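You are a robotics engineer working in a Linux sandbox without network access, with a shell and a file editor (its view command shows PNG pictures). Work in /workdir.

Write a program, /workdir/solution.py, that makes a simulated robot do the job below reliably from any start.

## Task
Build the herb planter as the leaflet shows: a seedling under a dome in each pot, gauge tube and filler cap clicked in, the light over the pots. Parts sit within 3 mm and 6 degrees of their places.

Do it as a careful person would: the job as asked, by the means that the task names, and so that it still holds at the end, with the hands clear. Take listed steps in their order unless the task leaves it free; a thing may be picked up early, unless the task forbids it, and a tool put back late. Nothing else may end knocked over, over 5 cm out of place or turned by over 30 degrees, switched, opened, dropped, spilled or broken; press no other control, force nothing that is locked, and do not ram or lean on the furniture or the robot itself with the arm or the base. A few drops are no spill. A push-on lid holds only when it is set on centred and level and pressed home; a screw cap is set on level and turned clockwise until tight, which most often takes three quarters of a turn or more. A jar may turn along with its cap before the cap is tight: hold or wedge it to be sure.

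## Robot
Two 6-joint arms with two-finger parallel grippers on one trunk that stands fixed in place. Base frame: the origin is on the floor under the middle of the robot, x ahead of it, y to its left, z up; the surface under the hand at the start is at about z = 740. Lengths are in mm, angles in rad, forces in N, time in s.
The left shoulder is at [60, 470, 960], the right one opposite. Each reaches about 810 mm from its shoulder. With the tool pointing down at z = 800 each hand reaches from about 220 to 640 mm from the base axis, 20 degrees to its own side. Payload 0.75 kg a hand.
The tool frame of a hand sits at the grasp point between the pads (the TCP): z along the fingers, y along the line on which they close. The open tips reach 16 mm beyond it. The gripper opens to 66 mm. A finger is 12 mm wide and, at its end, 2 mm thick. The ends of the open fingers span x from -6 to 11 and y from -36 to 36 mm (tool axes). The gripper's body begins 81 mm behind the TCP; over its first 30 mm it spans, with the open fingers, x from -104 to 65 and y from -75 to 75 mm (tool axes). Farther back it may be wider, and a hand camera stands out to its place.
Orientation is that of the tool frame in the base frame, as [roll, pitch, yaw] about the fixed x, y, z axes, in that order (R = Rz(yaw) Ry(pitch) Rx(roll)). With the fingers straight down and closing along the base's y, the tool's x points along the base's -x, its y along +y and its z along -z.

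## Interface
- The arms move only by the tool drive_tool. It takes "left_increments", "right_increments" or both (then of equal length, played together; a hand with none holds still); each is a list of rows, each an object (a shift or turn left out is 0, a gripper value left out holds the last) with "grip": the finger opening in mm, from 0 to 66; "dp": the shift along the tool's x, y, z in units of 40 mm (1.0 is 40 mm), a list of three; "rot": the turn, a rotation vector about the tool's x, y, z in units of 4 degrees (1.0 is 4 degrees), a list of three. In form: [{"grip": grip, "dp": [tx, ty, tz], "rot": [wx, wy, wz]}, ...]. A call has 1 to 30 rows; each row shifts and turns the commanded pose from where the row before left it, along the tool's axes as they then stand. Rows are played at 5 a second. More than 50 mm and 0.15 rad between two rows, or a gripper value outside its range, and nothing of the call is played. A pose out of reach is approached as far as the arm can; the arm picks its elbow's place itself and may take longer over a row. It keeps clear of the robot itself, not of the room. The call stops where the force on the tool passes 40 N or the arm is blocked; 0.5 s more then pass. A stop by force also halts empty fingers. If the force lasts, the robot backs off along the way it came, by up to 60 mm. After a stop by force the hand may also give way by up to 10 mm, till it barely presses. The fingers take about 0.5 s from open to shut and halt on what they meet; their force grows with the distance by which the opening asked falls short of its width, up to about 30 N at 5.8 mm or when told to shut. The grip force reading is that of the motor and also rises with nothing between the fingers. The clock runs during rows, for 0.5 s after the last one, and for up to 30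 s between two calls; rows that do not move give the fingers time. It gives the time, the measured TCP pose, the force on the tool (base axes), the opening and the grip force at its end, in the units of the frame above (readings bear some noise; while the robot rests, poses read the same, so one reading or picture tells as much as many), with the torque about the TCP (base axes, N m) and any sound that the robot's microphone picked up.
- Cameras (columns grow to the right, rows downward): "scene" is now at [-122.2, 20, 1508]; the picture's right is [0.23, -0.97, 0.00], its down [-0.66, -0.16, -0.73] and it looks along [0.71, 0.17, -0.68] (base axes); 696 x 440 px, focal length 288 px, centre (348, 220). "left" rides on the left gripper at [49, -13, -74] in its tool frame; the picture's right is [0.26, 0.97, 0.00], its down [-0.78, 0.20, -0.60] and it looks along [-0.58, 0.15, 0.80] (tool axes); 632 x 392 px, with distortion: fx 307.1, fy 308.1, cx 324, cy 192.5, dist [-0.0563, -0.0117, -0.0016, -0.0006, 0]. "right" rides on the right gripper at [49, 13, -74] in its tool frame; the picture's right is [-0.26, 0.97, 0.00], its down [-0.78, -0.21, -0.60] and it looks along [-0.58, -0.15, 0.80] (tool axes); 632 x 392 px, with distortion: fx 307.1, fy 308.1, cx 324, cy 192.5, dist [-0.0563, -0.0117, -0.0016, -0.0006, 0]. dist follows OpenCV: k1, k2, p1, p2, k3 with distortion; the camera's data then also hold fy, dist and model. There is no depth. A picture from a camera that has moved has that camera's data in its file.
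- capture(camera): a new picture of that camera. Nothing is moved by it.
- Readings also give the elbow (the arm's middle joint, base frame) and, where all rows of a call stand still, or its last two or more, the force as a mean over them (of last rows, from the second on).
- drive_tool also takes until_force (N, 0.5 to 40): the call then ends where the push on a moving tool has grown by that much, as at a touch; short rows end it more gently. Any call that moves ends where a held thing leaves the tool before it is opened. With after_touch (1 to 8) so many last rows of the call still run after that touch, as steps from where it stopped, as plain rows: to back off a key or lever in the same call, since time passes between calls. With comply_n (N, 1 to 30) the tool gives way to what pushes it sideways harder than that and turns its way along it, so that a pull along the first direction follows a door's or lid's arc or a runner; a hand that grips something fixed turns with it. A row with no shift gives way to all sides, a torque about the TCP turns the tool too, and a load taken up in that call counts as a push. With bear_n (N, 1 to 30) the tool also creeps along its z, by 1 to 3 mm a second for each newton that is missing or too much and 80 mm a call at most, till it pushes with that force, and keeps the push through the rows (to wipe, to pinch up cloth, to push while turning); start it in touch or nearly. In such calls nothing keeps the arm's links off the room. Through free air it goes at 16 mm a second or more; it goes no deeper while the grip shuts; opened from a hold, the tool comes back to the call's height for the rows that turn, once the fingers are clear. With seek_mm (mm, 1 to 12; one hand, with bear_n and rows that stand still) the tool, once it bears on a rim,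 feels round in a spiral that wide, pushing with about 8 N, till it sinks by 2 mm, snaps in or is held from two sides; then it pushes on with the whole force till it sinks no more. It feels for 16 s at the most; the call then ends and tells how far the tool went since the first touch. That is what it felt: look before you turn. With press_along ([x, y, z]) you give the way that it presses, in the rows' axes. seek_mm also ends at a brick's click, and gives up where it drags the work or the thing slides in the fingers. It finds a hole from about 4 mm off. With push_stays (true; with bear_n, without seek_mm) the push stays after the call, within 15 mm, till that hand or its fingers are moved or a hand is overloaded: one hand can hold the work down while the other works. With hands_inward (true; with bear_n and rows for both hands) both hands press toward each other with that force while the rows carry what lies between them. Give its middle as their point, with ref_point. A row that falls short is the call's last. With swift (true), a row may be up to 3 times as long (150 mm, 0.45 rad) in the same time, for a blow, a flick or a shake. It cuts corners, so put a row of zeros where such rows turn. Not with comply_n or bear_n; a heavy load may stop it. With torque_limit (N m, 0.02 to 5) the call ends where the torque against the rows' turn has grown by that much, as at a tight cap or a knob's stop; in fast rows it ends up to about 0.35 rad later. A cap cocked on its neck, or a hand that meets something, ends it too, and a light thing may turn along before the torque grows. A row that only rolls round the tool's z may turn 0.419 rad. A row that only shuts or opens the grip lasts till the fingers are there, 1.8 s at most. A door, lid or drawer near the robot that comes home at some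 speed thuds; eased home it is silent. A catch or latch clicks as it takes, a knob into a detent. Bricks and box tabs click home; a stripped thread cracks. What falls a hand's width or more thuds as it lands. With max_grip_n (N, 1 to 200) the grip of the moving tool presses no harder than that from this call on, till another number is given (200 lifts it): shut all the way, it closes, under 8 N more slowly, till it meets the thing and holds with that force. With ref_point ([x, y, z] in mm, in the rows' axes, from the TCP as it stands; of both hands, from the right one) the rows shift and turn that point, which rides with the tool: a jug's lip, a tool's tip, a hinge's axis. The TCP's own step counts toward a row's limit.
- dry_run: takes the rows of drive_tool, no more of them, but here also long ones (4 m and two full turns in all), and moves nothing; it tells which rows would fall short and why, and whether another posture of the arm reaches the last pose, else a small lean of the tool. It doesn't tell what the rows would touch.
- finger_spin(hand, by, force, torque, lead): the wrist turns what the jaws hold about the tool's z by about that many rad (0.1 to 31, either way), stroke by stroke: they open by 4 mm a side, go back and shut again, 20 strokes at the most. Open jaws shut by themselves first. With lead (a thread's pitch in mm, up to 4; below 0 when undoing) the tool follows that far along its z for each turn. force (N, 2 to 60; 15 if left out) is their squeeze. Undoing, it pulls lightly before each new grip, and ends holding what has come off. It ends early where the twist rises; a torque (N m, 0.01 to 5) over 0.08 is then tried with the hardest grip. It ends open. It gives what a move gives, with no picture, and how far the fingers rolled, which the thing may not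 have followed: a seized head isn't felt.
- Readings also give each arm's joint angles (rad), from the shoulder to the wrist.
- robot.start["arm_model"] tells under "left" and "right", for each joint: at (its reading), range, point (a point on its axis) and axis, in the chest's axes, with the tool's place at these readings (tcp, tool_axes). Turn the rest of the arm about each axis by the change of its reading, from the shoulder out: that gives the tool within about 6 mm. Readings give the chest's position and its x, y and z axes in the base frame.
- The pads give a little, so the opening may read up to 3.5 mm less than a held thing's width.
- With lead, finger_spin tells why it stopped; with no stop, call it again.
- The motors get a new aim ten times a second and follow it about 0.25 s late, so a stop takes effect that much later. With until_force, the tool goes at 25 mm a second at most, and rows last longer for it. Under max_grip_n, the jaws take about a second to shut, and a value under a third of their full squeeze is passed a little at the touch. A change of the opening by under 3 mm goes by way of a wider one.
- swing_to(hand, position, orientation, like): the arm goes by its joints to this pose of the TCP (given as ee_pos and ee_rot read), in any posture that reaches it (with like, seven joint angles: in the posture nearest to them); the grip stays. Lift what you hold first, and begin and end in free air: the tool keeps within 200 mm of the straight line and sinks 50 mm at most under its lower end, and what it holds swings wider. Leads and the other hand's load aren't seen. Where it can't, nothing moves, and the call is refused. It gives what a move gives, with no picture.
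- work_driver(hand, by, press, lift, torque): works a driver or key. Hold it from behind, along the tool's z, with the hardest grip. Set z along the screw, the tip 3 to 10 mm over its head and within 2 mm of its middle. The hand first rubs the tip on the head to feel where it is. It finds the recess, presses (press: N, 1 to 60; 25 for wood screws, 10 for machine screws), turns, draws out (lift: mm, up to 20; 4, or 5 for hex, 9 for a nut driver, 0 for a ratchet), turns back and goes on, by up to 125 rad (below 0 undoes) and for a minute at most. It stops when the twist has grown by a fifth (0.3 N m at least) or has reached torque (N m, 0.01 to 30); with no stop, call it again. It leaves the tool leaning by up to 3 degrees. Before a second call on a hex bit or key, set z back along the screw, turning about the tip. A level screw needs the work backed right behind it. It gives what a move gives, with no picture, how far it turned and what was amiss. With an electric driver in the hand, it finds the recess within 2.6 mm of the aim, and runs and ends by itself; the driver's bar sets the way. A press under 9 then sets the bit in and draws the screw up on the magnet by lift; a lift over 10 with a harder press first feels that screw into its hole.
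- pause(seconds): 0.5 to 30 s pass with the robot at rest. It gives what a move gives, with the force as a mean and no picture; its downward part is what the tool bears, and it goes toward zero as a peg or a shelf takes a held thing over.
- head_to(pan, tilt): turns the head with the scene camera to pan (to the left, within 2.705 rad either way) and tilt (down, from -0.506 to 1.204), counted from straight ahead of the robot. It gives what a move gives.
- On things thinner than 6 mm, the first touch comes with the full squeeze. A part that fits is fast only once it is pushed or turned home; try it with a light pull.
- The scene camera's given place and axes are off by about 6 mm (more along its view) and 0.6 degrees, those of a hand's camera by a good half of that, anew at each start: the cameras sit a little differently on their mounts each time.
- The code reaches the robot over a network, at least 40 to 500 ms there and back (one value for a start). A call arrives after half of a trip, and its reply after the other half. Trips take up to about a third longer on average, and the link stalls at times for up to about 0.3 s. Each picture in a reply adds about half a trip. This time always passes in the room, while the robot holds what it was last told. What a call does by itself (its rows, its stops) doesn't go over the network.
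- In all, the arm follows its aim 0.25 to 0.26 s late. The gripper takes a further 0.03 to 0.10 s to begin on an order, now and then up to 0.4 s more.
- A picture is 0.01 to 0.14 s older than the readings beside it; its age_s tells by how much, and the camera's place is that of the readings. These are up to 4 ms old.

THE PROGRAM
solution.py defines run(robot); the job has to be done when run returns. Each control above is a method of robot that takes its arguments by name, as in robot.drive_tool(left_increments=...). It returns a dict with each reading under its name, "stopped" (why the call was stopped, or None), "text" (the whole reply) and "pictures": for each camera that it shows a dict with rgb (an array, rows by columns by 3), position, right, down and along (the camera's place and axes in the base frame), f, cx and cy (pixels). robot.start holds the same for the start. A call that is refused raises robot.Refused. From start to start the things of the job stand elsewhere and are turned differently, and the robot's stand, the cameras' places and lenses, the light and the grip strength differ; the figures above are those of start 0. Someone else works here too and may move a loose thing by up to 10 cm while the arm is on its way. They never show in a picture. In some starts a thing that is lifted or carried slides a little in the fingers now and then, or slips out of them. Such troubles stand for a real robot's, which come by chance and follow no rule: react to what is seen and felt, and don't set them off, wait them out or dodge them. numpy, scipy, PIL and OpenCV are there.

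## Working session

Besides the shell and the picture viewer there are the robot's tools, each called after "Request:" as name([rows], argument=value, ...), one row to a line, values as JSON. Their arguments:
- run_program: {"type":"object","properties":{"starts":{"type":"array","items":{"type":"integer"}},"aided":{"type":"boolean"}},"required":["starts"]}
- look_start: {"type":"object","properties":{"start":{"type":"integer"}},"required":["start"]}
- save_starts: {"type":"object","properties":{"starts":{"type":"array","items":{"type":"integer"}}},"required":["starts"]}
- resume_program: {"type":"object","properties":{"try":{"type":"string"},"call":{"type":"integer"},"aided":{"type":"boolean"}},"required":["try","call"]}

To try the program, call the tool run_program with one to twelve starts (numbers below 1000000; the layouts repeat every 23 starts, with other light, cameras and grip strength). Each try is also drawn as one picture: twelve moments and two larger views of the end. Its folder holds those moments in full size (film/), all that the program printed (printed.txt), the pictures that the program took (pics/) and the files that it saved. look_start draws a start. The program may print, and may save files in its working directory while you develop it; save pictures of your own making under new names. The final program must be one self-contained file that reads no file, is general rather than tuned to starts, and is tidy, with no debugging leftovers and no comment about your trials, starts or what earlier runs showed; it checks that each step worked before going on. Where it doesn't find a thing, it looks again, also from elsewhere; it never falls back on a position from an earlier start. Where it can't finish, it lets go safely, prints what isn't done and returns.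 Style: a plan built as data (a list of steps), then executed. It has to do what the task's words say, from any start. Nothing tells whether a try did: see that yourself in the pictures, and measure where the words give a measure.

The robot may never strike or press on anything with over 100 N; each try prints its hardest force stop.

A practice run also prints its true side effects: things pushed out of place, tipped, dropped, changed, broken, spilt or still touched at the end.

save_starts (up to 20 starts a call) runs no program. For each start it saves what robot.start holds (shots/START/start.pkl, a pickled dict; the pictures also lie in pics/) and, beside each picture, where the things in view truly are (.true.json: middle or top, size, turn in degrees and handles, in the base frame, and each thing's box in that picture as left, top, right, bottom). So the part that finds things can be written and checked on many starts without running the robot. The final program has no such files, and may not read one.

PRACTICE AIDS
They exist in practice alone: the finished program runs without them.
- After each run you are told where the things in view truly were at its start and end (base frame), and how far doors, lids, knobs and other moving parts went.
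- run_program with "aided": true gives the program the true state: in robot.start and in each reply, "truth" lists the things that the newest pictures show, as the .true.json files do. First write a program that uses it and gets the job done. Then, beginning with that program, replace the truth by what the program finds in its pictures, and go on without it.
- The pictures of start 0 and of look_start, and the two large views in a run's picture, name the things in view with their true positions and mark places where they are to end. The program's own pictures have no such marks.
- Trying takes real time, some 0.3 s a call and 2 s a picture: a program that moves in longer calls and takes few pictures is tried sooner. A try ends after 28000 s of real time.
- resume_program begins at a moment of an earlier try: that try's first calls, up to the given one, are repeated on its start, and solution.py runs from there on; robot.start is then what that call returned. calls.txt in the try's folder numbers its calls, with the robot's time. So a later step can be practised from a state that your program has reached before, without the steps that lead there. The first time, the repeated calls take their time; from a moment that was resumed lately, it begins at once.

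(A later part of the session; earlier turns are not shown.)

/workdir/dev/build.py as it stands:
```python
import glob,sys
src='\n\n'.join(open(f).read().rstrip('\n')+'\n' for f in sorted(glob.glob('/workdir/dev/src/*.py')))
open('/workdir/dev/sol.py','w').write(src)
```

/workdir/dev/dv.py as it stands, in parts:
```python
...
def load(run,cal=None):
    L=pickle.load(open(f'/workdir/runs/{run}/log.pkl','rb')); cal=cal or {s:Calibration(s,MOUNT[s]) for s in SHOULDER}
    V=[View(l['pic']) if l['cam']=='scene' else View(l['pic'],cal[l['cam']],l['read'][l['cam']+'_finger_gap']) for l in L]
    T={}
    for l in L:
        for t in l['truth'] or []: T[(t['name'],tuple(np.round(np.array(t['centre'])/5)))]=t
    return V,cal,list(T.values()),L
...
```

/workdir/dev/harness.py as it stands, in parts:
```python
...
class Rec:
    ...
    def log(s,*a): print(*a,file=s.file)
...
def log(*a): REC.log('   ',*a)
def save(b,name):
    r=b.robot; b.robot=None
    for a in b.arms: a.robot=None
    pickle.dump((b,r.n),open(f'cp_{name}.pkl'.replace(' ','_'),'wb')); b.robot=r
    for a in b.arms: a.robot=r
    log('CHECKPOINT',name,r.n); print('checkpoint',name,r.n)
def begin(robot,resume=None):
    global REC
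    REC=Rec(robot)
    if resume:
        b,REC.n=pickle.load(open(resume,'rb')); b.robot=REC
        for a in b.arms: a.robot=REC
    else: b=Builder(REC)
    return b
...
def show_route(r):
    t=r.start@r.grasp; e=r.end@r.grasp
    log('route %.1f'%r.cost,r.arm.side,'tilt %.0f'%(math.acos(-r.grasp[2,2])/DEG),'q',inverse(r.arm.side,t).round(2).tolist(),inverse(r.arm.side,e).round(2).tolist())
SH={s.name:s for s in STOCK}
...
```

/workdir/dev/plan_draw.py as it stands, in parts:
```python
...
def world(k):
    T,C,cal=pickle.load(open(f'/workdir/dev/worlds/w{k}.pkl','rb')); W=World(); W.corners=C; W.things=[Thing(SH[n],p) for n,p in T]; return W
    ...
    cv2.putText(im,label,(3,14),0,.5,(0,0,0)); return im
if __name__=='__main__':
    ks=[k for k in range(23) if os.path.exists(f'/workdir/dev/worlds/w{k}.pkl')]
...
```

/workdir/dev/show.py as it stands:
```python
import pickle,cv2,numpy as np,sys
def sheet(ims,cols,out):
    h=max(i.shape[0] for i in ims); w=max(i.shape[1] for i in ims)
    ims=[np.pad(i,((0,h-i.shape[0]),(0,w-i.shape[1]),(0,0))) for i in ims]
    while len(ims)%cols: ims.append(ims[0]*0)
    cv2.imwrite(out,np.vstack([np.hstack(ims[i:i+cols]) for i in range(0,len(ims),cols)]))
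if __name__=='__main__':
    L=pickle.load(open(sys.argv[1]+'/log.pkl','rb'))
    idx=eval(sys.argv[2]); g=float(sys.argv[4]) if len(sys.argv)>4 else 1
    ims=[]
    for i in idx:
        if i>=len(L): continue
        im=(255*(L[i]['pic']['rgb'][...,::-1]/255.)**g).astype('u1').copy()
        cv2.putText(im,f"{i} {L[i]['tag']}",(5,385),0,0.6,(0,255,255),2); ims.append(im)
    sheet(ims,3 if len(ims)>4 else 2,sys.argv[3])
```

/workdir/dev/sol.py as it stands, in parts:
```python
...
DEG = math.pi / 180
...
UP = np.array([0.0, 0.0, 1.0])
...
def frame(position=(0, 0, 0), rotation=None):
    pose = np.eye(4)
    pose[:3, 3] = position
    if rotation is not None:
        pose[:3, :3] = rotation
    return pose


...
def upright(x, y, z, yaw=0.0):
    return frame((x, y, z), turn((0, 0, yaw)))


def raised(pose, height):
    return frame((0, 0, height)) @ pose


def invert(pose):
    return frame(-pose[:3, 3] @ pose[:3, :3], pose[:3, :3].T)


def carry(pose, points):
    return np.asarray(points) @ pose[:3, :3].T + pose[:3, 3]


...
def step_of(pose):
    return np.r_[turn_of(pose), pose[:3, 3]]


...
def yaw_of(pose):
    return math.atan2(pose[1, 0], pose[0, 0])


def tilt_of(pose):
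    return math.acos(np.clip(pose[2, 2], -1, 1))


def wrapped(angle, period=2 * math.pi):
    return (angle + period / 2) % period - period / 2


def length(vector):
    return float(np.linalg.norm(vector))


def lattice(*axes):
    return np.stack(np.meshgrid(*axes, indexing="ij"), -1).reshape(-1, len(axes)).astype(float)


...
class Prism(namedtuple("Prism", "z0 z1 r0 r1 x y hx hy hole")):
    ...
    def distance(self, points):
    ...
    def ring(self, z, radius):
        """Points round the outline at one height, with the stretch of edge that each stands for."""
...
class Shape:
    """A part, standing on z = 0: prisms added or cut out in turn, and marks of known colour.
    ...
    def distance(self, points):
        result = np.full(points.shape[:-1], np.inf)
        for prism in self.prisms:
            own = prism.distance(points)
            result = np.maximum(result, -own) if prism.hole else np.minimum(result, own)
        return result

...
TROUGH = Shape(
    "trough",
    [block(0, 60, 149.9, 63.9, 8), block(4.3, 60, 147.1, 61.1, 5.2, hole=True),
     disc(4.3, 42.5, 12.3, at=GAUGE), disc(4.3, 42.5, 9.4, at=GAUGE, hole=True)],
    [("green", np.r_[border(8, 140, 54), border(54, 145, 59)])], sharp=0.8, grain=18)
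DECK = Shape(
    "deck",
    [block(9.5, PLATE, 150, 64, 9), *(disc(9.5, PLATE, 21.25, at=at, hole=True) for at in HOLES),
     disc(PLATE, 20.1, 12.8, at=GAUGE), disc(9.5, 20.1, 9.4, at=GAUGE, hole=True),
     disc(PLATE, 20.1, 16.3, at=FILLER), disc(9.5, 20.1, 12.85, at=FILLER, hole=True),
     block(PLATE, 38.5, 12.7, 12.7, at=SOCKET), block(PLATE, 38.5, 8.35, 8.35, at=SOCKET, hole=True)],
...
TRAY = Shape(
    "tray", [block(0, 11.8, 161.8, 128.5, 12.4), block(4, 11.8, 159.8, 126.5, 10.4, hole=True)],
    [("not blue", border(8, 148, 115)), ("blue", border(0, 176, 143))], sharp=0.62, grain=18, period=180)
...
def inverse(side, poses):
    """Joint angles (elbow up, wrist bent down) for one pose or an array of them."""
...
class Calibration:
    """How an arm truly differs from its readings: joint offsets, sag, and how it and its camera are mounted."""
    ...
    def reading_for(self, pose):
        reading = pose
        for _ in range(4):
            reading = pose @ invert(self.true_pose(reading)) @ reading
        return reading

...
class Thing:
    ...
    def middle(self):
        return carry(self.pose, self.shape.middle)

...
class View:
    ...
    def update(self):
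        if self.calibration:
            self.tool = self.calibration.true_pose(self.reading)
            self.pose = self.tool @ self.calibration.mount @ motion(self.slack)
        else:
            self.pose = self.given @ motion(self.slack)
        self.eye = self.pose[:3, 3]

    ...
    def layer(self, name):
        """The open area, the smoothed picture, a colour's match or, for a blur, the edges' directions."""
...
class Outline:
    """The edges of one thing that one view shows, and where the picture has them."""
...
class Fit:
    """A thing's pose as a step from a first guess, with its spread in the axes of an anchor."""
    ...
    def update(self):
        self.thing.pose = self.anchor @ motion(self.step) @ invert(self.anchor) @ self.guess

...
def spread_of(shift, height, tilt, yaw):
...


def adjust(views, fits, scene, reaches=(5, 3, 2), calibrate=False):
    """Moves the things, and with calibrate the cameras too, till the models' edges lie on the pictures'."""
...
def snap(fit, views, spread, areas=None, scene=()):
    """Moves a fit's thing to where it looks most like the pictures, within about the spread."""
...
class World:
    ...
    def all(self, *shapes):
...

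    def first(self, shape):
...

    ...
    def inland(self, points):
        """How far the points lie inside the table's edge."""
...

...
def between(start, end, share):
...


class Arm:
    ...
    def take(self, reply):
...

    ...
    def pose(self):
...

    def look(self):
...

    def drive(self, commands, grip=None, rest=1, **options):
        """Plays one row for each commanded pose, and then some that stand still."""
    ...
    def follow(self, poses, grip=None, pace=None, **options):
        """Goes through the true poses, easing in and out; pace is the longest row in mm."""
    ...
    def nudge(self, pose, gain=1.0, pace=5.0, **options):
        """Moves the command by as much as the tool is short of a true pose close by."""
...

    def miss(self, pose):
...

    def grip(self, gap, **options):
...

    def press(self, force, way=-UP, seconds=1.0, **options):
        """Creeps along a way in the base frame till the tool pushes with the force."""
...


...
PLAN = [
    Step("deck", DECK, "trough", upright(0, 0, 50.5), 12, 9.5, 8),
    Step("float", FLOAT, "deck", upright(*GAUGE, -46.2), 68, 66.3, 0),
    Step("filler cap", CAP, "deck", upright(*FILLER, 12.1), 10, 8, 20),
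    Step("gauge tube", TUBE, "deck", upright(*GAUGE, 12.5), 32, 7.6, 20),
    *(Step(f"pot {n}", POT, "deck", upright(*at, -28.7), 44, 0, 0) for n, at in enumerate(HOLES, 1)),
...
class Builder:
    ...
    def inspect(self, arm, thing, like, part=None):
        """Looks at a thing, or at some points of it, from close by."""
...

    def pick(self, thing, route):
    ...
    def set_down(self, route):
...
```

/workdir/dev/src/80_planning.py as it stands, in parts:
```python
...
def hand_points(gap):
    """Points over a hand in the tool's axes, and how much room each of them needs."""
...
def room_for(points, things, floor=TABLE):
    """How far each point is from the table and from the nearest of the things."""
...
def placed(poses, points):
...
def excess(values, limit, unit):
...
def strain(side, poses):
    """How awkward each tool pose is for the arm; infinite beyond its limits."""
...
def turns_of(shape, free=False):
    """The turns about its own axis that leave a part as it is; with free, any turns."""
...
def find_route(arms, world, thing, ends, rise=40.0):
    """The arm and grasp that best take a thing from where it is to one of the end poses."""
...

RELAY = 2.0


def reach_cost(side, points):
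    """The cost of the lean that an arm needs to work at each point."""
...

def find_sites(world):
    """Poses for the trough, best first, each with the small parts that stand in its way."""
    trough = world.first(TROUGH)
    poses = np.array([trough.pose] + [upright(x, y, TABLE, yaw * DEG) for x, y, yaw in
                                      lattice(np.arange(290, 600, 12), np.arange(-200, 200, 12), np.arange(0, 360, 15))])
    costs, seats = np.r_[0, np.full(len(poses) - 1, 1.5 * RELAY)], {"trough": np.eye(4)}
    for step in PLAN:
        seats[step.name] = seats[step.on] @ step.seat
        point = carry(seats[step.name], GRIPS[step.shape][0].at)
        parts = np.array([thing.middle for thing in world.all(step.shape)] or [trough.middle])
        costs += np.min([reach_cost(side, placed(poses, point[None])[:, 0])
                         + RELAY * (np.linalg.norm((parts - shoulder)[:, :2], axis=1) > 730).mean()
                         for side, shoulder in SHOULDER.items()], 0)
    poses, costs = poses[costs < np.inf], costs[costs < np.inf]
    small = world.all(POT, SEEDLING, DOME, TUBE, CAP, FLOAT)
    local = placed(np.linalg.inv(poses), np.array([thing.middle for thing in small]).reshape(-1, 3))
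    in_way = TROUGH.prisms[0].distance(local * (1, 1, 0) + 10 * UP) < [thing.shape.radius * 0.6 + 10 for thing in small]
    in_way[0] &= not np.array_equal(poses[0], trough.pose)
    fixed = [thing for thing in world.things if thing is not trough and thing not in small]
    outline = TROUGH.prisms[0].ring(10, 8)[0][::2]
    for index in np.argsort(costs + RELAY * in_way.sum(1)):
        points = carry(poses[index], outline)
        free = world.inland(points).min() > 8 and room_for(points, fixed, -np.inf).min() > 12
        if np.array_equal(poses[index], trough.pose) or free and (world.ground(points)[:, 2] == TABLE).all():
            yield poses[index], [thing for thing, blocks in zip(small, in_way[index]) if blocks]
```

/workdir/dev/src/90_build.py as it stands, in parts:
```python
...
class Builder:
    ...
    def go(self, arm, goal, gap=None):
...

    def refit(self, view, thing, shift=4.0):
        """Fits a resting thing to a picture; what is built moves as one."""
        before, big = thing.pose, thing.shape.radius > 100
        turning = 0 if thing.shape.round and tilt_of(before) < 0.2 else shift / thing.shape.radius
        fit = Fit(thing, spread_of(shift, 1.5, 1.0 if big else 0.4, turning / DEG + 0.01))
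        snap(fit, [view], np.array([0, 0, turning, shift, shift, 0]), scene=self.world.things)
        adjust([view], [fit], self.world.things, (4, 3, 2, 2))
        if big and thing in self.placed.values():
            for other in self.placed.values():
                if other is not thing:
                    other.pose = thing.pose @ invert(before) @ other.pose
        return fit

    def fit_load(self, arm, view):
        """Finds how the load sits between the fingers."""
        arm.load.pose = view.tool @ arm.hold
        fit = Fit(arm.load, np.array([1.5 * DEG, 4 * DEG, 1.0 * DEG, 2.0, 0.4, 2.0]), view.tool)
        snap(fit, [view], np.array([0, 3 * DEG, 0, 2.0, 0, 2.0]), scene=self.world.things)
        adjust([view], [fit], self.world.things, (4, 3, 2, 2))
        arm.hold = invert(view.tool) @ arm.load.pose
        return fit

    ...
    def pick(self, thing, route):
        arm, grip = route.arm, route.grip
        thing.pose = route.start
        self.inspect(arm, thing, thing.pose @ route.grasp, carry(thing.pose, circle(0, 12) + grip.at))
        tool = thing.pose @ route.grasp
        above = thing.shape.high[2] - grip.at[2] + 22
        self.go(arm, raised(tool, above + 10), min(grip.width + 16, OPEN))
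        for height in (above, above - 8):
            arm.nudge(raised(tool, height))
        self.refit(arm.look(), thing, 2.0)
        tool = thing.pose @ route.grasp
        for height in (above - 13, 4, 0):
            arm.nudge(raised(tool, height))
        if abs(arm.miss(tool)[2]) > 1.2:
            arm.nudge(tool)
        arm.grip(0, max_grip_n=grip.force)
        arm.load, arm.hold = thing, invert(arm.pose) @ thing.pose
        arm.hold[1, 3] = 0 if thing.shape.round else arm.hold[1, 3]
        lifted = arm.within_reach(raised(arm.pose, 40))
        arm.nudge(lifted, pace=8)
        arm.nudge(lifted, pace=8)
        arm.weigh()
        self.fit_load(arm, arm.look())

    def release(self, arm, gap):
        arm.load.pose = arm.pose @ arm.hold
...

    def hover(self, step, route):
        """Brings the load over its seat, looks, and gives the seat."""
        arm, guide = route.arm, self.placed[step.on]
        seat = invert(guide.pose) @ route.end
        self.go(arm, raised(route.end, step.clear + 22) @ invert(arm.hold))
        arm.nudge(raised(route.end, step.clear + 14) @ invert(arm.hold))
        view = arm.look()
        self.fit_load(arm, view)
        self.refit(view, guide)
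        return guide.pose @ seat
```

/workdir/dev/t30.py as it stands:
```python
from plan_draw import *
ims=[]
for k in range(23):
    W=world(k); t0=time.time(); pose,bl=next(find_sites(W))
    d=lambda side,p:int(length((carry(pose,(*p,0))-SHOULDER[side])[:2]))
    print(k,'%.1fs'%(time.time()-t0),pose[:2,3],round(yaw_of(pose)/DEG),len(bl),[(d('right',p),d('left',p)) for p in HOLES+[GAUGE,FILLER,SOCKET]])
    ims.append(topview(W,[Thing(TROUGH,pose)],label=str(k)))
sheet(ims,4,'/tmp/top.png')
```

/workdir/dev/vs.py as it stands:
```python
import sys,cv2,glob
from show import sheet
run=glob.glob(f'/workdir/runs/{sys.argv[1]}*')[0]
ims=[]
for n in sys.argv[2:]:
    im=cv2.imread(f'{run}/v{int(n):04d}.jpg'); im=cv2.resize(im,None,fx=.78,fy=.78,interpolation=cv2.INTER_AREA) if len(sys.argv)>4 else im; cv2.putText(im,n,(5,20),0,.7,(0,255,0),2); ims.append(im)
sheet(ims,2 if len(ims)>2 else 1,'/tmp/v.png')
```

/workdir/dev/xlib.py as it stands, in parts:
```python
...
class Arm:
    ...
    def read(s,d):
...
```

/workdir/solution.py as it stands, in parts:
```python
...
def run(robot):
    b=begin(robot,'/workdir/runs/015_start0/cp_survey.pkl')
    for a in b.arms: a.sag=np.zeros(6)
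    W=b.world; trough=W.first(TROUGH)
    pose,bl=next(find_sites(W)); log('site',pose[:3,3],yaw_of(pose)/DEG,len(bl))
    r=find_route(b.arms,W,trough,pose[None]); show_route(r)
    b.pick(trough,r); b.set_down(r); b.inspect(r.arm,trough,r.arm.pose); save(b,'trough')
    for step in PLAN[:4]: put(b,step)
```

View /tmp/v.png

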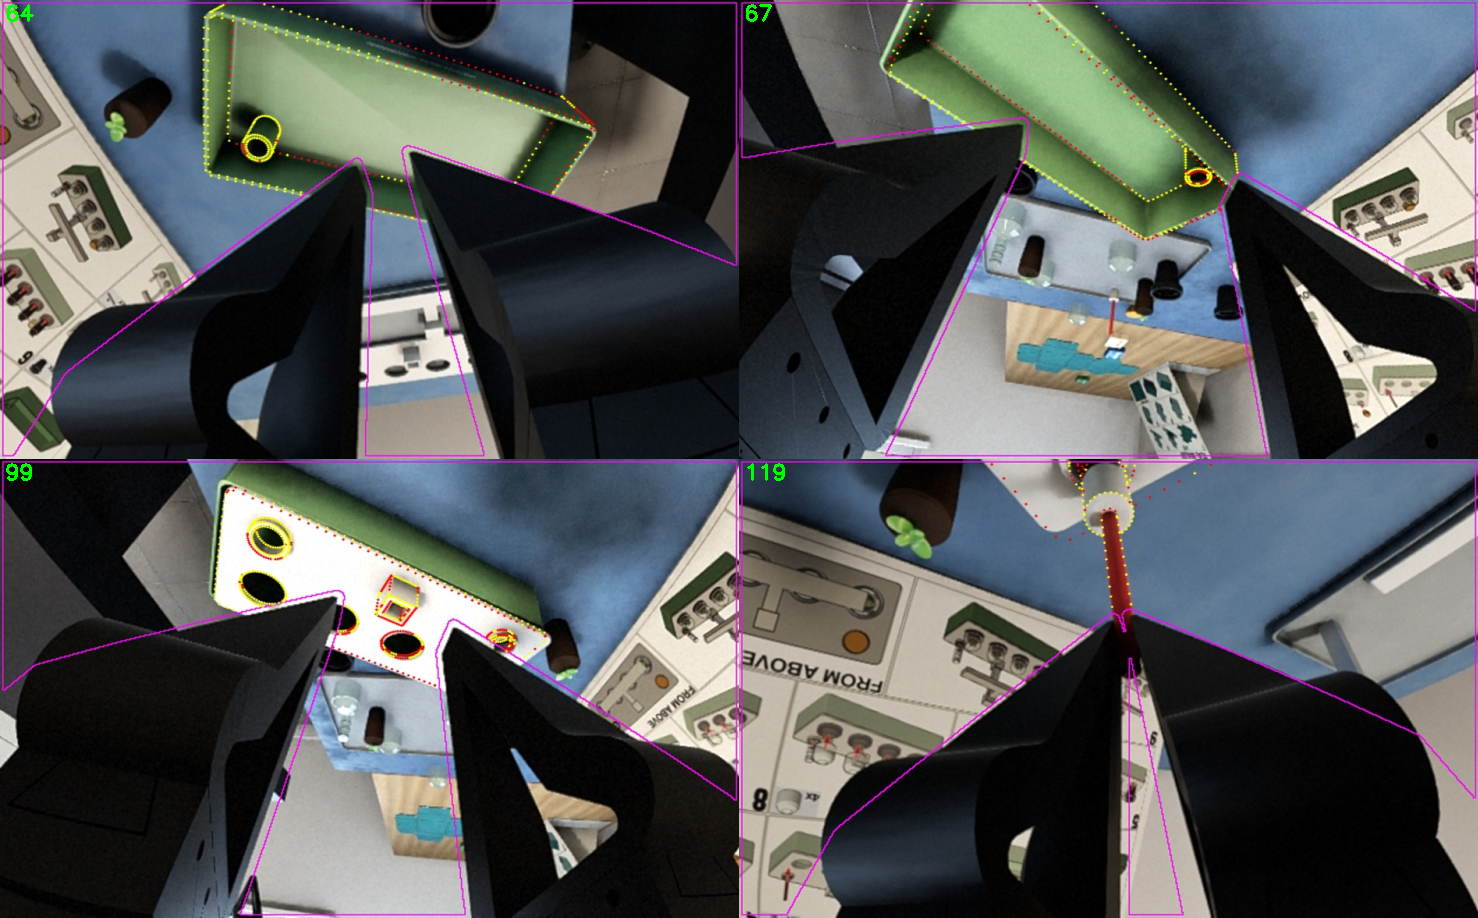

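```bash
cd /workdir/dev
cat > t31.py <<'EOF'
from dv import *
import harness
def ld(run,n):
    v,T=pickle.load(open(glob.glob(f'/workdir/runs/{run}*/v{n:04d}.pkl')[0],'rb')); return v,[Thing(harness.SH[a],p) for a,p in T]
if __name__=='__main__':
  for n,shape in ((64,TROUGH),(67,TROUGH),(99,DECK),(151,DECK)):
    v,T=ld('016',n); t=[x for x in T if x.shape is shape][0]; p0=t.pose
    for sh,reaches in ((0,(16,12,8,5,3,2,2)),(4,(4,3,2,2)),(10,(4,3,2,2)),(10,(8,5,3,2,2)),(20,(8,5,3,2,2)),(-10,(8,5,3,2,2))):
        t.pose=p0; t0=time.time(); fit=Fit(t,spread_of(10,2,1,4))
        if sh>0: snap(fit,[v],np.array([0,0,sh/shape.radius,sh,sh,0]),scene=T)
        if sh<0: snap(fit,[v],np.array([.5*DEG,.5*DEG,-sh/shape.radius,-sh,-sh,3]),scene=T)
        s0=fit.step*np.repeat((1/DEG,1),3)
        adjust([v],[fit],T,reaches)
        print(n,sh,s0.round(1),(fit.step*np.repeat((1/DEG,1),3)).round(1),'%.2f %.0f %.1fs'%(fit.rating,fit.seen,time.time()-t0),t.pose[:3,3].round(1),round(yaw_of(t.pose)/DEG,1))
EOF
python t31.py
```

```text
64 0 [0. 0. 0. 0. 0. 0.] [ 0.3 -0.1 -0.7  0.7  1.3  0.3] 1.08 314 0.0s [436.8 -35.5 738.2] -29.3
64 4 [ 0.   0.  -0.9 -0.7  0.9  0. ] [ 0.3 -0.1 -0.7  0.7  1.3  0.3] 1.07 314 0.1s [436.8 -35.5 738.2] -29.3
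64 10 [ 0.   0.  -1.  -0.7  1.   0. ] [ 0.3 -0.1 -0.7  0.7  1.3  0.3] 1.07 314 0.0s [436.8 -35.5 738.2] -29.3
64 10 [ 0.   0.  -1.  -0.7  1.   0. ] [ 0.3 -0.1 -0.7  0.7  1.3  0.3] 1.08 314 0.0s [436.8 -35.5 738.2] -29.3
64 20 [ 0.   0.  -0.9 -0.8  0.9  0. ] [ 0.3 -0.1 -0.7  0.7  1.3  0.3] 1.07 314 0.0s [436.8 -35.5 738.2] -29.3
64 -10 [ 0.4  0.2 -0.6 -0.2  1.   1.2] [ 0.3 -0.1 -0.7  0.7  1.3  0.3] 1.07 314 0.0s [436.8 -35.5 738.2] -29.3
67 0 [0. 0. 0. 0. 0. 0.] [-1.5  0.6  0.1 -2.   1.  -0.2] 0.99 287 0.0s [435.9 -40.4 737.1] -29.2
67 4 [ 0.   0.  -0.3  1.4  0.6  0. ] [-1.6  1.  -0.1 -0.1 -1.5 -1.5] 0.99 290 0.1s [437.8 -42.8 735.8] -29.4
67 10 [ 0.   0.  -0.3  1.4  0.8  0. ] [-0.5  0.1 -0.8  1.1 -0.1 -0.6] 0.78 288 0.0s [439.  -41.4 736.6] -30.1
67 10 [ 0.   0.  -0.3  1.4  0.8  0. ] [-1.6  0.9  0.  -1.1 -0.6 -1.1] 1.00 290 0.0s [436.8 -42.  736.1] -29.3
67 20 [ 0.   0.  -0.3  0.4  0.7  0. ] [-1.6  0.9 -0.  -1.1 -0.6 -1.1] 0.99 290 0.0s [436.8 -41.9 736.1] -29.4
67 -10 [-0.5  0.9 -0.8  1.7 -0.3 -0.7] [-1.6  0.9  0.  -0.8 -1.1 -1.4] 1.02 289 0.0s [437.1 -42.5 735.8] -29.3
99 0 [0. 0. 0. 0. 0. 0.] [-0.5 -0.6  0.3  1.9  1.9  3.8] 0.89 337 0.0s [441.4 -40.5 794. ] -29.3
99 4 [0.  0.  0.1 1.  0.7 0. ] [-0.5 -0.5  0.3  1.8  1.8  3.6] 0.88 337 0.1s [441.3 -40.6 793.8] -29.3
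99 10 [ 0.   0.  -0.   1.   0.7  0. ] [-0.5 -0.5  0.3  1.8  1.9  3.7] 0.89 337 0.0s [441.4 -40.5 793.9] -29.3
99 10 [ 0.   0.  -0.   1.   0.7  0. ] [-0.5 -0.6  0.3  1.9  1.9  3.8] 0.90 338 0.0s [441.4 -40.5 794. ] -29.3
99 20 [ 0.   0.  -0.1  0.8  1.1  0. ] [-0.5 -0.6  0.3  1.9  1.9  3.7] 0.89 337 0.0s [441.4 -40.5 793.9] -29.3
99 -10 [-0.3  0.1 -0.1  0.9  0.7  1. ] [-0.5 -0.6  0.3  1.9  1.9  3.8] 0.90 337 0.0s [441.4 -40.5 794. ] -29.3
151 0 [0. 0. 0. 0. 0. 0.] [-0.  -0.   0.7  0.2 -0.  -0.3] 0.30 266 0.0s [443.  -34.2 789.9] -28.1
151 4 [ 0.   0.  -1.5 -0.7 -0.8  0. ] [ 0.1 -0.1 -1.  -0.3 -0.5 -0. ] 0.32 265 0.1s [442.5 -34.7 790.2] -29.8
151 10 [  0.    0.  -10.1  21.    0.5   0. ] [ 0.2  0.2 -9.7 20.6  0.9  0.3] 0.37 260 0.0s [463.4 -33.3 790.5] -38.4
151 10 [  0.    0.  -10.1  21.    0.5   0. ] [ 0.4  0.6 -9.2 20.3  1.   0.5] 0.38 257 0.0s [463.2 -33.2 790.7] -38.0
151 20 [  0.    0.  -18.3   2.9  -6.9   0. ] [  0.8   0.1 -17.    3.2  -6.    0.1] 0.32 235 0.0s [446.1 -40.2 790.3] -45.8
151 -10 [  0.2  -0.3 -10.   19.9   0.5   1.9] [ 0.6 -0.3 -9.6 19.9  1.2  1.8] 0.36 260 0.0s [462.8 -33.  792. ] -38.3
```

```bash
cd /workdir/dev; ls ../runs/016_start0/pics | head -8; ls ../runs/015_start0/pics | wc -l; cat ../runs/016_start0/pics/$(ls ../runs/016_start0/pics | grep json | grep -v true | sed -n 5p) | head -c 900; cat > t32.py <<'EOF'
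from t31 import *
b,_=pickle.load(open('/workdir/runs/015_start0/cp_survey.pkl','rb'))
for a in b.arms: print(a.side,a.calibration.values[:9]/DEG,a.calibration.values[9:12]/DEG,a.calibration.values[12:15],step_of(invert(a.calibration.given_mount)@a.calibration.mount)*np.repeat((1/DEG,1),3))
for f in sorted(glob.glob('/workdir/runs/016_start0/v*.pkl')):
    n=int(f[-8:-4]); v,_=ld('016',n)
    T=[t for t in b.world.things if t.shape in(LEAFLET,LAMP,POST,TRAY,SEEDLING,DOME,POT) and length(t.middle[:2]-(385,115))>30]
    if n<50: T+=b.world.all(TROUGH)
    if n<75: T+=b.world.all(DECK)
    F=[Fit(t,np.array([1e-4]*3+[.02]*3)) for t in T]; keep=v.calibration.values.copy(); v.spread=np.repeat((2*DEG,8.),3); SP=Calibration.SPREAD; Calibration.SPREAD=SP*0+1e-6
    v.calibration.values[:]=0; cal=v.calibration; tp=cal.true_pose; 
    cal.values[:]=keep; v.update(); g=v.pose; v.given=g; op=v.layer('open'); v.calibration=None; v.update()
    adjust([v],F,T,(14,10,7,5,3,2),True); Calibration.SPREAD=SP
    ag=sum(f.agreed for f in F); se=sum(f.seen for f in F)
    print(n,cal.side[0],inverse(cal.side,v.reading).round(1),'%.2f %.0f'%(ag/se,se),'rot(base)',(g[:3,:3]@v.slack[:3]/DEG).round(1),'shift',(g[:3,:3]@v.slack[3:]).round(1))
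EOF
python t32.py
```

```text
057_right.json
057_right.png
062_right.json
062_right.png
071_right.json
071_right.png
073_right.json
073_right.png
62
{"position": [429.0, -180.0, 1057.2], "right": [-0.9778, 0.2014, 0.0579], "down": [0.1907, 0.7405, 0.6443], "along": [0.087, 0.6411, -0.7625], "f": 307.1, "cx": 324.0, "cy": 192.5, "fy": 308.1, "dist": [-0.0563, -0.0117, -0.0016, -0.0006, 0], "model": "radial", "age_s": 0.124}right [ 0.2  0.  -0.3 -0.7 -1.1  1.1 -0.1 -0.1 -0. ] [-0.   0.3  0. ] [-4.5 -1.  -0.4] [-0.  -0.2 -0.3 -2.4 -1.2 -2. ]
left [-0.8 -0.   0.4  2.9 -0.6  1.7 -0.  -0.1 -0.1] [-0.  -0.2  0.1] [ 0.7  0.7 -0.3] [-0.   0.  -0.2 -2.7  2.  -9.4]
44 r [ 0.7  0.7  1.2  0.3  1.  -1. ] 0.73 730 rot(base) [0.  0.1 0.1] shift [ 0.1 -0.4  0. ]
48 r [ 0.8  0.9  0.9  0.2  1.1 -0.8] 0.75 345 rot(base) [0.1 0.2 0.1] shift [ 0.1 -1.2  0.4]
55 r [ 0.8  0.9  1.   0.2  1.1 -0.9] 0.60 61 rot(base) [ 0.4  1.3 -0.1] shift [ 2.2 -0.9 -1.7]
57 r [ 0.8  0.9  1.   0.2  1.2 -0.9] 0.65 68 rot(base) [-0.1  0.4 -0.2] shift [0.1 2.4 1.6]
64 r [ 0.7  0.5  1.   0.1  1.6 -0.9] 0.86 424 rot(base) [0.  0.1 0. ] shift [ 0.3  0.2 -0. ]
67 l [ 0.7  0.5  1.2  0.2  1.2 -1. ] 0.88 536 rot(base) [-0.1 -0.  -0. ] shift [-0.  -0.9 -0.8]
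69 l [ 0.3  0.4  1.8 -0.1  0.9  0.3] 0.85 610 rot(base) [ 0.1 -0.1  0. ] shift [ 0.  -0.1  0.2]
73 l [0.3 0.6 1.5 0.  1.2 0.2] 0.81 568 rot(base) [-0.2 -0.2 -0.1] shift [-1.   0.6 -0.3]
81 l [0.3 0.6 1.5 0.  1.2 0.2] 0.46 191 rot(base) [0.  0.1 0.3] shift [-0.2 -0.3  0.3]
84 l [ 0.9  1.   0.7 -0.1  1.3 -2.7] 0.63 361 rot(base) [ 0.1  0.1 -0. ] shift [-0.6 -0.6 -1.8]
87 l [ 0.9  1.   0.7 -0.1  1.3 -2.8] 0.66 241 rot(base) [-0.4 -0.5  0.1] shift [-2.   1.5 -0.7]
92 l [ 0.9  1.   0.7 -0.1  1.2 -2.8] 0.55 210 rot(base) [-0.1  0.1  0.3] shift [-0.5  1.7 -0.5]
94 l [ 0.9  1.   0.7 -0.1  1.2 -2.8] 0.63 200 rot(base) [ 0.2 -0.1  0.2] shift [-1.8 -0.5 -0.7]
99 l [ 0.6  0.6  0.9  0.3  1.5 -1.4] 0.86 387 rot(base) [-0.1  0.   0.1] shift [-0.1 -0.6 -0.4]
102 r [ 0.   0.5  1.4  0.1  1.2 -0.5] 0.74 339 rot(base) [ 0.4 -1.  -0.6] shift [-3.8  2.2 -4.7]
106 r [-0.   0.5  1.7  0.4  0.7 -0.8] 0.70 443 rot(base) [ 0.1  0.  -0.1] shift [ 0.5  1.4 -0.2]
113 r [-0.   0.4  1.7  0.4  0.7 -0.8] 0.82 534 rot(base) [-0.  -0.  -0.1] shift [ 0.3  1.4 -0.3]
116 r [ 0.7  0.8  0.8  0.1  1.1 -0.2] 0.82 405 rot(base) [0.1 0.1 0.1] shift [ 1.2 -0.3 -1. ]
119 r [ 0.7  0.9  0.7  0.1  1.1 -0.2] 0.80 402 rot(base) [0.1 0.1 0.1] shift [ 0.9 -0.2 -0.8]
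126 r [ 0.7  0.9  0.7  0.1  1.1 -0.2] 0.81 403 rot(base) [0.1 0.1 0.1] shift [ 1.1 -0.3 -0.7]
129 r [ 0.7  0.9  0.8  0.1  1.1 -0.2] 0.81 398 rot(base) [0.1 0.1 0.1] shift [ 1.  -0.4 -0.9]
134 r [ 0.6  0.8  1.1  0.1  0.9 -0.2] 0.72 210 rot(base) [0.1 0.  0.1] shift [ 1.6  0.2 -0.9]
136 r [-0.1  0.9  1.   0.   1.2  0.4] 0.80 86 rot(base) [0.9 0.7 0.2] shift [ 1.4 -1.5  0.9]
140 r [-0.1  0.8  1.2 -0.1  0.8  0.5] 0.70 30 rot(base) [-0.7  0.1 -0.2] shift [ 0.4  1.3 -1.6]
147 r [-0.1  0.8  1.2 -0.1  0.9  0.5] 0.83 42 rot(base) [-0.4  1.  -0.3] shift [2.8 1.5 0. ]
151 r [ 1.   0.8  1.   0.   1.1 -0.1] 0.88 289 rot(base) [ 0.1 -0.1 -0.1] shift [-0.3  0.7 -1.5]
154 r [ 1.   0.8  1.   0.   1.  -0.1] 0.87 294 rot(base) [ 0.2 -0.1 -0. ] shift [ 0.1  0.8 -1.9]
161 r [ 1.   0.9  1.   0.   1.  -0.1] 0.80 267 rot(base) [ 0.2 -0.2 -0.1] shift [-0.5  1.  -1.7]
163 r [ 1.   0.9  1.   0.   0.9 -0.1] 0.82 258 rot(base) [ 0.2 -0.3 -0.2] shift [-0.7  1.7 -2.3]
168 r [ 1.   0.6  1.4  0.   0.8 -0. ] 0.86 388 rot(base) [ 0.1 -0.1 -0. ] shift [-0.5  0.6 -1.4]
170 r [ 0.6  0.2  2.2 -0.1  0.8  1.1] 0.82 481 rot(base) [-0.1 -0.3 -0. ] shift [ 0.3  0.4 -1.3]
174 r [ 0.7  0.2  2.3 -0.7  0.7  1.7] 0.77 372 rot(base) [-0.1 -0.4 -0.1] shift [ 0.1  0.2 -0.7]
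181 r [ 0.7  0.2  2.3 -0.6  0.7  1.7] 0.67 358 rot(base) [-0.2 -0.2  0.1] shift [-0.1 -0.3 -0.4]
184 r [ 0.7  0.8  0.8  0.1  1.  -0.2] 0.84 440 rot(base) [0.1 0.1 0.1] shift [ 1.  -0.1 -0.9]
187 r [ 0.7  0.9  0.9  0.1  0.9 -0.2] 0.75 315 rot(base) [0.1 0.1 0.1] shift [ 0.9  0.2 -0.5]
191 r [ 0.7  0.9  0.9  0.1  0.9 -0.2] 0.74 306 rot(base) [0.1 0.1 0. ] shift [ 0.4  0.3 -0.5]
194 r [ 0.7  0.9  0.9  0.1  0.8 -0.2] 0.67 326 rot(base) [ 0.  -0.1 -0.2] shift [-0.9  0.8 -0.5]
199 r [ 0.7  0.7  1.2 -0.1  0.9  0.3] 0.59 313 rot(base) [-0.1  0.3 -0.3] shift [0.5 2.1 1.2]
```

```bash
cd /workdir/dev; python - <<'EOF'
p='/workdir/dev/src/90_build.py'; s=open(p).read()
a=s.index('    def refit('); b=s.index('    def fit_load(')
s=s[:a]+'''    def refit(self, view, thing, shift=4.0):
        """Fits a resting thing to a picture; what is built moves as one."""
        before, fits = thing.pose, []
        turning = 1e-4 if thing.shape.round and tilt_of(before) < 0.2 else 1 / thing.shape.radius
        for scale, reaches in ((0, (5, 3, 2, 2)), (1, (4, 3, 2, 2)), (2.5, (8, 5, 3, 2, 2))):
            thing.pose = before
            fits.append(Fit(thing, spread_of(2 * shift, 1.0, 0.15, 2 * shift * turning / DEG)))
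            if scale:
                snap(fits[-1], [view], scale * shift * np.array([0, 0, turning, 1, 1, 0]), scene=self.world.things)
            adjust([view], fits[-1:], self.world.things, reaches)
        fit = max(fits, key=lambda fit: fit.rating - 0.002 * length(fit.step[3:]))
        fit.step[[0, 1, 5]] = 0
        fit.update()
        if thing.shape in (TROUGH, DECK) and thing in self.placed.values():
            for other in self.placed.values():
                if other is not thing:
                    other.pose = thing.pose @ invert(before) @ other.pose
        return fit

'''+s[b:]
s=s.replace('''        arm.hold[1, 3] = 0 if thing.shape.round else arm.hold[1, 3]
        lifted''','''        arm.hold[1, 3] = 0 if thing.shape.round else arm.hold[1, 3]

    def lift(self, arm):
        lifted''')
s=s.replace("        self.fit_load(arm, arm.look())\n\n    def release","        arm.view = arm.look()\n        self.fit_load(arm, arm.view)\n\n    def release")
a=s.index('    def hover(')
s=s[:a]+'''    def slide(self, route):
        arm = route.arm
        start, goal = arm.load.pose, route.end
        arm.follow([raised(glide(start, goal, share) @ invert(arm.hold), 8) for share in np.linspace(0, 1, 9)], pace=8)
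        arm.nudge(raised(goal @ invert(arm.hold), 0))
        arm.drive([between(arm.command, arm.reading, k / 6) for k in range(1, 7)])
        self.release(arm, route.grip.width + 16)

    def peek(self, arm, guide, seat, clear):
        """A tool pose with the load near its seat, from which the camera sees much of the guide round the seat."""
        tool, view, rated = raised(seat, clear + 20) @ invert(arm.hold), copy.copy(arm.view), []
        ahead, side = np.cross(tool[:3, 1], UP), tool[:3, 1] * (1, 1, 0)
        size = 100 if arm.load.shape is DECK else 30
        others = [thing for thing in self.world.things if thing is not arm.load]
        spot = carry(invert(guide.pose), raised(seat, clear)[:3, 3])
        for back, across, up in lattice((-25, 0, 30, 60), (-size, 0, size), (0, 25)):
            pose = frame(across * side - back * ahead + up * UP) @ tool
            arm.load.pose = pose @ arm.hold
            points = np.vstack([carry(pose, hand_points(arm.gap)[0]), carry(arm.load.pose, arm.load.shape.skin)])
            if strain(arm.side, pose) < np.inf and room_for(points, others).min() > 14:
                view.reading = arm.calibration.reading_for(pose)
                view.update()
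                seen = np.exp(-np.linalg.norm(Outline(view, guide, self.world.things).points - spot, axis=1) / (1.5 * size)).sum()
                rated.append((seen * (1 - length([back, across, up]) / (6 * size)), pose))
        return max(rated, key=lambda pair: pair[0], default=(0, tool))[1]

    def hover(self, step, route):
        """Brings the load near its seat, looks, and gives the seat."""
        arm, guide = route.arm, self.placed[step.on]
        seat = invert(guide.pose) @ route.end
        self.go(arm, self.peek(arm, guide, route.end, step.clear))
        view = arm.look()
        self.fit_load(arm, view)
        self.refit(view, guide)
        self.go(arm, raised(guide.pose @ seat, step.clear + 14) @ invert(arm.hold))
        return guide.pose @ seat
'''
open(p,'w').write(s)
p='/workdir/dev/src/80_planning.py'; s=open(p).read()
a=s.index('    poses, costs = poses[costs < np.inf]')
s=s[:a]+'''    small = world.all(POT, SEEDLING, DOME, TUBE, CAP, FLOAT)
    fixed = [thing for thing in world.things if thing is not trough and thing not in small]
    outline, sites = TROUGH.prisms[0].ring(8, 8)[0][::2], []
    least = min(15, room_for(carry(trough.pose, outline), fixed, -np.inf).min() - 1)
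    for index in np.argsort(costs):
        if len(sites) > 7 and costs[index] > sorted(site[0] for site in sites)[7] or costs[index] == np.inf:
            break
        way = np.array([glide(trough.pose, poses[index], share) for share in np.linspace(1, 0, 9)])
        points = placed(way, outline)
        if index == 0:
            sites.append((costs[0], poses[0], []))
        elif world.inland(points[0]).min() > 8 and room_for(points[0], fixed, -np.inf).min() > 15 and room_for(points, fixed, -np.inf).min() > least:
            local = placed(np.linalg.inv(way), np.array([thing.middle for thing in small]).reshape(-1, 3))
            room = TROUGH.prisms[0].distance(local * (1, 1, 0) + 10 * UP)[:-1].min(0)
            in_way = [thing for thing, own in zip(small, room) if own < thing.shape.radius * 0.6 + 12]
            sites.append((costs[index] + RELAY * len(in_way), poses[index], in_way))
    return sorted(sites, key=lambda site: site[0])
'''
s=s.replace('''def find_sites(''','''def glide(start, end, share):
    """A pose between two on the table, shifted and turned evenly."""
    return upright(*(start + share * (end - start))[:3, 3], yaw_of(start) + share * wrapped(yaw_of(end) - yaw_of(start)))


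def find_sites(''')
s=s.replace("    costs, seats = np.r_[0, np.full(len(poses) - 1, 1.5 * RELAY)], {\"trough\": np.eye(4)}\n","""    turning = np.abs(wrapped(np.arctan2(poses[:, 1, 0], poses[:, 0, 0]) - yaw_of(trough.pose)))
    costs, seats = RELAY * (np.arange(len(poses)) > 0) + turning**2, {"trough": np.eye(4)}
""")
open(p,'w').write(s)
s=open('/workdir/dev/t30.py').read().replace("pose,bl=next(find_sites(W))","c,pose,bl=find_sites(W)[0]").replace("len(bl),","len(bl),'%.1f'%c,")
open('/workdir/dev/t30.py','w').write(s)
EOF
python t30.py
```

```text
0 1.0s [422. -20.] -45 1 10.2 [(577, 507), (560, 577), (552, 648), (554, 719), (614, 716), (636, 493), (617, 604)]
1 1.5s [338.  52.] -90 2 18.0 [(680, 402), (613, 459), (549, 521), (486, 584), (517, 617), (708, 439), (611, 525)]
2 1.1s [374.  16.] -45 1 10.4 [(590, 451), (566, 521), (550, 591), (543, 662), (603, 657), (647, 435), (617, 546)]
3 0.7s [410. -20.] -60 0 7.9 [(600, 492), (564, 564), (536, 636), (517, 708), (575, 717), (653, 496), (607, 607)]
4 1.3s [338.  16.] -90 2 14.3 [(646, 430), (581, 490), (517, 552), (456, 617), (489, 648), (676, 465), (580, 554)]
5 0.8s [386.  16.] -60 0 8.6 [(622, 449), (582, 521), (550, 593), (525, 665), (581, 674), (673, 453), (621, 564)]
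6 1.2s [338.   4.] -90 2 11.9 [(635, 440), (570, 500), (507, 563), (446, 628), (480, 658), (665, 474), (570, 564)]
7 0.8s [386.  -8.] -30 1 7.1 [(544, 495), (541, 556), (548, 620), (564, 685), (622, 668), (604, 461), (605, 562)]
8 1.7s [338.  64.] -90 2 17.5 [(691, 392), (624, 449), (559, 510), (497, 574), (527, 606), (719, 431), (621, 515)]
9 2.1s [338.  64.] -90 3 17.0 [(691, 392), (624, 449), (559, 510), (497, 574), (527, 606), (719, 431), (621, 515)]
10 0.9s [422. -32.] -45 1 9.4 [(567, 517), (551, 587), (543, 658), (546, 729), (606, 725), (626, 502), (608, 613)]
11 1.9s [362.  64.] -60 2 13.6 [(657, 396), (614, 468), (576, 539), (545, 611), (600, 622), (707, 402), (648, 512)]
12 0.6s [374.   4.] -45 1 7.5 [(579, 462), (555, 531), (540, 601), (535, 672), (595, 667), (636, 445), (607, 555)]
13 1.5s [338.  52.] -90 2 14.2 [(680, 402), (613, 459), (549, 521), (486, 584), (517, 617), (708, 439), (611, 525)]
14 2.2s [386.  28.] 0 2 16.6 [(523, 512), (557, 547), (598, 588), (644, 635), (692, 595), (577, 457), (629, 517)]
15 2.6s [470. 196.] 0 0 19.7 [(711, 422), (744, 476), (783, 535), (826, 596), (876, 572), (764, 380), (816, 472)]
16 1.5s [290. 112.] 90 0 17.6 [(536, 529), (601, 467), (667, 408), (734, 354), (720, 312), (507, 507), (612, 405)]
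17 0.8s [374.   4.] -45 1 7.9 [(579, 462), (555, 531), (540, 601), (535, 672), (595, 667), (636, 445), (607, 555)]
18 1.4s [386.  16.] -75 2 14.9 [(646, 450), (593, 517), (545, 585), (502, 654), (551, 677), (690, 473), (615, 574)]
19 2.1s [374.  64.] -105 2 16.4 [(719, 436), (649, 474), (579, 519), (509, 569), (525, 614), (737, 488), (631, 545)]
20 1.6s [374.  40.] 0 0 10.9 [(529, 496), (561, 530), (600, 571), (645, 618), (694, 578), (584, 440), (633, 500)]
21 1.1s [431.18  24.35] -89 0 8.7 [(695, 485), (634, 538), (576, 595), (521, 655), (560, 691), (731, 526), (643, 606)]
22 0.9s [350. -44.] -90 2 10.3 [(597, 486), (534, 548), (473, 611), (415, 677), (454, 706), (630, 518), (538, 610)]
```

```bash
cd /workdir/dev; cat >> src/80_planning.py <<'EOF'


def find_spots(world, thing, sides, kept=()):
    """Free spots where a small part can stand within reach of the given arms, best first."""
    spots = world.spots(15, 45)
    others = [other for other in world.things if other is not thing and other.shape is not TRAY] + list(kept)
    solid = [Thing(FOOTPRINT, other.pose) if other.shape is TROUGH else other for other in others]
    room = np.min([other.distance(spots + 15 * UP) for other in solid], 0) - thing.shape.high[0]
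    rims = np.min([np.abs(TRAY.prisms[0].distance(carry(invert(tray.pose), spots) * (1, 1, 0) + 6 * UP)) for tray in world.all(TRAY)], 0)
    costs = sum(reach_cost(side, spots) for side in sides) + excess(-room, -50, 12) + np.linalg.norm(spots - thing.middle, axis=1) / 400
    costs[(room < 20) | (rims < thing.shape.high[0] + 8)] = np.inf
    while costs.min() < np.inf:
        spot = spots[costs.argmin()]
        costs[np.linalg.norm(spots - spot, axis=1) < 40] = np.inf
        yield frame(spot)
EOF
python - <<'EOF'
p='/workdir/dev/src/80_planning.py'; s=open(p).read()
s=s.replace("np.abs(TRAY.prisms[0].distance(carry(invert(tray.pose), spots) * (1, 1, 0) + 6 * UP))","np.abs(TRAY.prisms[1].distance(carry(invert(tray.pose), spots) + 1000 * UP))")
s=s.replace("RELAY = 2.0\n","RELAY = 2.0\nFOOTPRINT = Shape(\"footprint\", [TROUGH.prisms[0]], ())\n")
open(p,'w').write(s)
EOF
cat >> harness.py <<'EOF'
SH['footprint']=FOOTPRINT
EOF
cat > /workdir/solution.py <<'EOF'
import sys; sys.path.insert(0,'/workdir/dev')
from harness import *
from exp import *
def run(robot):
    b=begin(robot,'/workdir/runs/015_start0/cp_survey.pkl')
    for a in b.arms: a.sag=np.zeros(6)
    W=b.world; trough=W.first(TROUGH)
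    c,pose,bl=find_sites(W)[0]; log('site',pose[:3,3],yaw_of(pose)/DEG,len(bl))
    for t in bl:
        spot=next(find_spots(W,t,['right'],[Thing(TROUGH,glide(trough.pose,pose,k/4)) for k in range(5)]))
        r=find_route(b.arms,W,t,spot@turns_of(t.shape)); show_route(r); b.pick(t,r); b.lift(r.arm); b.set_down(r); b.inspect(r.arm,t,r.arm.pose)
    r=find_route(b.arms,W,trough,pose[None],0); show_route(r)
    b.pick(trough,r); b.slide(r); resync(b,r.arm); b.inspect(r.arm,trough,r.arm.pose); save(b,'trough')
    for step in PLAN[:4]: put(b,step)
EOF
cat > exp.py <<'EOF'
from harness import *
def resync(b,arm):
    p=raised(arm.reading,15); arm.take(b.robot.swing_to(hand=arm.side,position=p[:3,3].tolist(),orientation=Rotation.from_matrix(p[:3,:3]).as_euler('xyz').tolist())); arm.command=p
    log('swing lag',arm.reading[:3,3]-p[:3,3],(inverse(arm.side,arm.reading)-inverse(arm.side,p))*1e3)
def put(b,step,off=(0,0),seek=True):
    W=b.world; ends=b.placed[step.on].pose@step.seat@turns_of(step.shape)
    rs=[(find_route(b.arms,W,t,ends,step.clear+14),t) for t in W.all(step.shape) if t not in b.placed.values()]
    r,thing=min([x for x in rs if x[0]],key=lambda x:x[0].cost); show_route(r); arm=r.arm
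    b.pick(thing,r); b.lift(arm)
    seat=b.hover(step,r); guide=b.placed[step.on]; rel=invert(guide.pose)@seat
    tool=seat@invert(arm.hold)
    arm.nudge(raised(tool,step.clear+9))
    v=arm.look(); b.fit_load(arm,v)
    tool=seat@invert(arm.hold); b.job=(step,r,thing,seat)
    save(b,step.name+' hover'); finish(b)
def finish(b):
    step,r,thing,seat=b.job; arm=r.arm; tool=seat@invert(arm.hold)
    if step.clear>step.entry+5: arm.nudge(raised(tool,step.clear+3)); arm.nudge(raised(tool,step.entry+9))
    if step.entry:
        for k in range(5):
            arm.nudge(raised(tool,step.entry+6-.7*k),gain=.8)
            if length(arm.miss(tool)[:2])<.5: break
        arm.press(3,seconds=2); log('pressed 3',arm.miss(tool))
        v=arm.look(); b.fit_load(arm,v)
        if arm.miss(tool)[2]>step.entry-2.5:
            arm.press(max(step.push,8),seek_mm=4); log('seek',arm.miss(tool))
        arm.press(max(step.push,3),seconds=4); log('pressed',arm.miss(tool))
        v=arm.look(); b.fit_load(arm,v)
        arm.drive([raised(arm.command,2)]*2)
    else:
        for h in (25,12,5): arm.nudge(raised(tool,h))
    b.release(arm,r.grip.width+10); resync(b,arm); thing.pose=seat; b.placed[step.name]=thing
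    b.inspect(arm,thing,tool); log('rel',step_of(invert(seat)@thing.pose)*np.repeat((1/DEG,1),3)); save(b,step.name)
EOF
cat > tr.sh <<'EOF'
#!/bin/bash
# tr.sh RUN from to
f=$(ls -d /workdir/runs/$1*|head -1)/trace.txt
awk -v a=$2 -v b=$3 '/^[0-9]/{n=$1} n>=a&&n<=b' $f | sed 's/stops so far: [0-9]*, the hardest at [0-9]* N//; s/(the readings are from after the stop)//; s/press_along/pa/' | awk '/^    miss/{printf " %s",$0; next}{printf "\n%s",$0}END{print ""}' | tr -s ' ' | cut -c1-${4:-330}
EOF
chmod +x tr.sh; python build.py
```

```text
(no output)
```

Request:
resume_program(try="015_start0", call=42, aided=true)

```text
start 0: the program crashed; ended at 160 s after 42 calls; force stops 0; side effects: none; picture: runs/017_start0/film.png
truly, at the start (base frame, mm): planter trough middle [522.0, -31.0, 770.0], turned -91.0 degrees; planter deck middle [480.0, 384.0, 763.0], turned 180.0 degrees; seedling pot middle [376.0, -125.0, 766.0], turned -120.0 degrees; basil seedling middle [608.0, -379.0, 780.0], turned -98.0 degrees; seedling dome middle [538.0, -281.0, 765.0], turned -110.0 degrees; seedling pot middle [752.0, -350.0, 766.0], turned -96.0 degrees; basil seedling middle [295.0, -207.0, 776.0], turned -163.0 degrees; seedling dome middle [522.0, -570.0, 761.0], turned 11.0 degrees; seedling pot middle [385.0, 115.0, 766.0], turned 65.0 degrees; basil seedling middle [407.0, -316.0, 780.0], turned 133.0 degrees; seedling dome middle [368.0, -250.0, 765.0], turned -9.0 degrees; seedling pot middle [618.0, -304.0, 770.0], turned 21.0 degrees; basil seedling middle [633.0, -111.0, 776.0], turned -130.0 degrees; seedling dome middle [426.0, -395.0, 765.0], turned -2.0 degrees; level float middle [568.0, -444.0, 788.0], turned -91.0 degrees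; light post middle [604.0, 250.0, 809.0], turned -90.0 degrees
truly, at the end (base frame, mm): planter trough middle [432.0, -29.0, 770.0], turned -52.0 degrees; planter deck middle [480.0, 384.0, 763.0], turned 180.0 degrees; seedling pot middle [376.0, -125.0, 766.0], turned -120.0 degrees; basil seedling middle [608.0, -379.0, 780.0], turned -98.0 degrees; seedling dome middle [538.0, -281.0, 765.0], turned -110.0 degrees; seedling pot middle [752.0, -350.0, 766.0], turned -96.0 degrees; basil seedling middle [295.0, -207.0, 776.0], turned -163.0 degrees; seedling dome middle [522.0, -570.0, 761.0], turned 11.0 degrees; seedling pot middle [520.0, -369.0, 770.0], turned 58.0 degrees; basil seedling middle [407.0, -316.0, 780.0], turned 133.0 degrees; seedling dome middle [368.0, -250.0, 765.0], turned -9.0 degrees; seedling pot middle [618.0, -304.0, 770.0], turned 21.0 degrees; basil seedling middle [633.0, -111.0, 776.0], turned -130.0 degrees; seedling dome middle [426.0, -395.0, 765.0], turned -2.0 degrees; level float middle [568.0, -444.0, 788.0], turned -91.0 degrees; light post middle [604.0, 250.0, 809.0], turned -90.0 degrees
checkpoint trough 84
Traceback (most recent call last):
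  File "solution.py", line 14, in run
    for step in PLAN[:4]: put(b,step)
                          ~~~^^^^^^^^
  File "/workdir/dev/exp.py", line 8, in put
    r,thing=min([x for x in rs if x[0]],key=lambda x:x[0].cost); show_route(r); arm=r.arm
            ~~~^^^^^^^^^^^^^^^^^^^^^^^^^^^^^^^^^^^^^^^^^^^^^^^^
ValueError: min() iterable argument is empty
```

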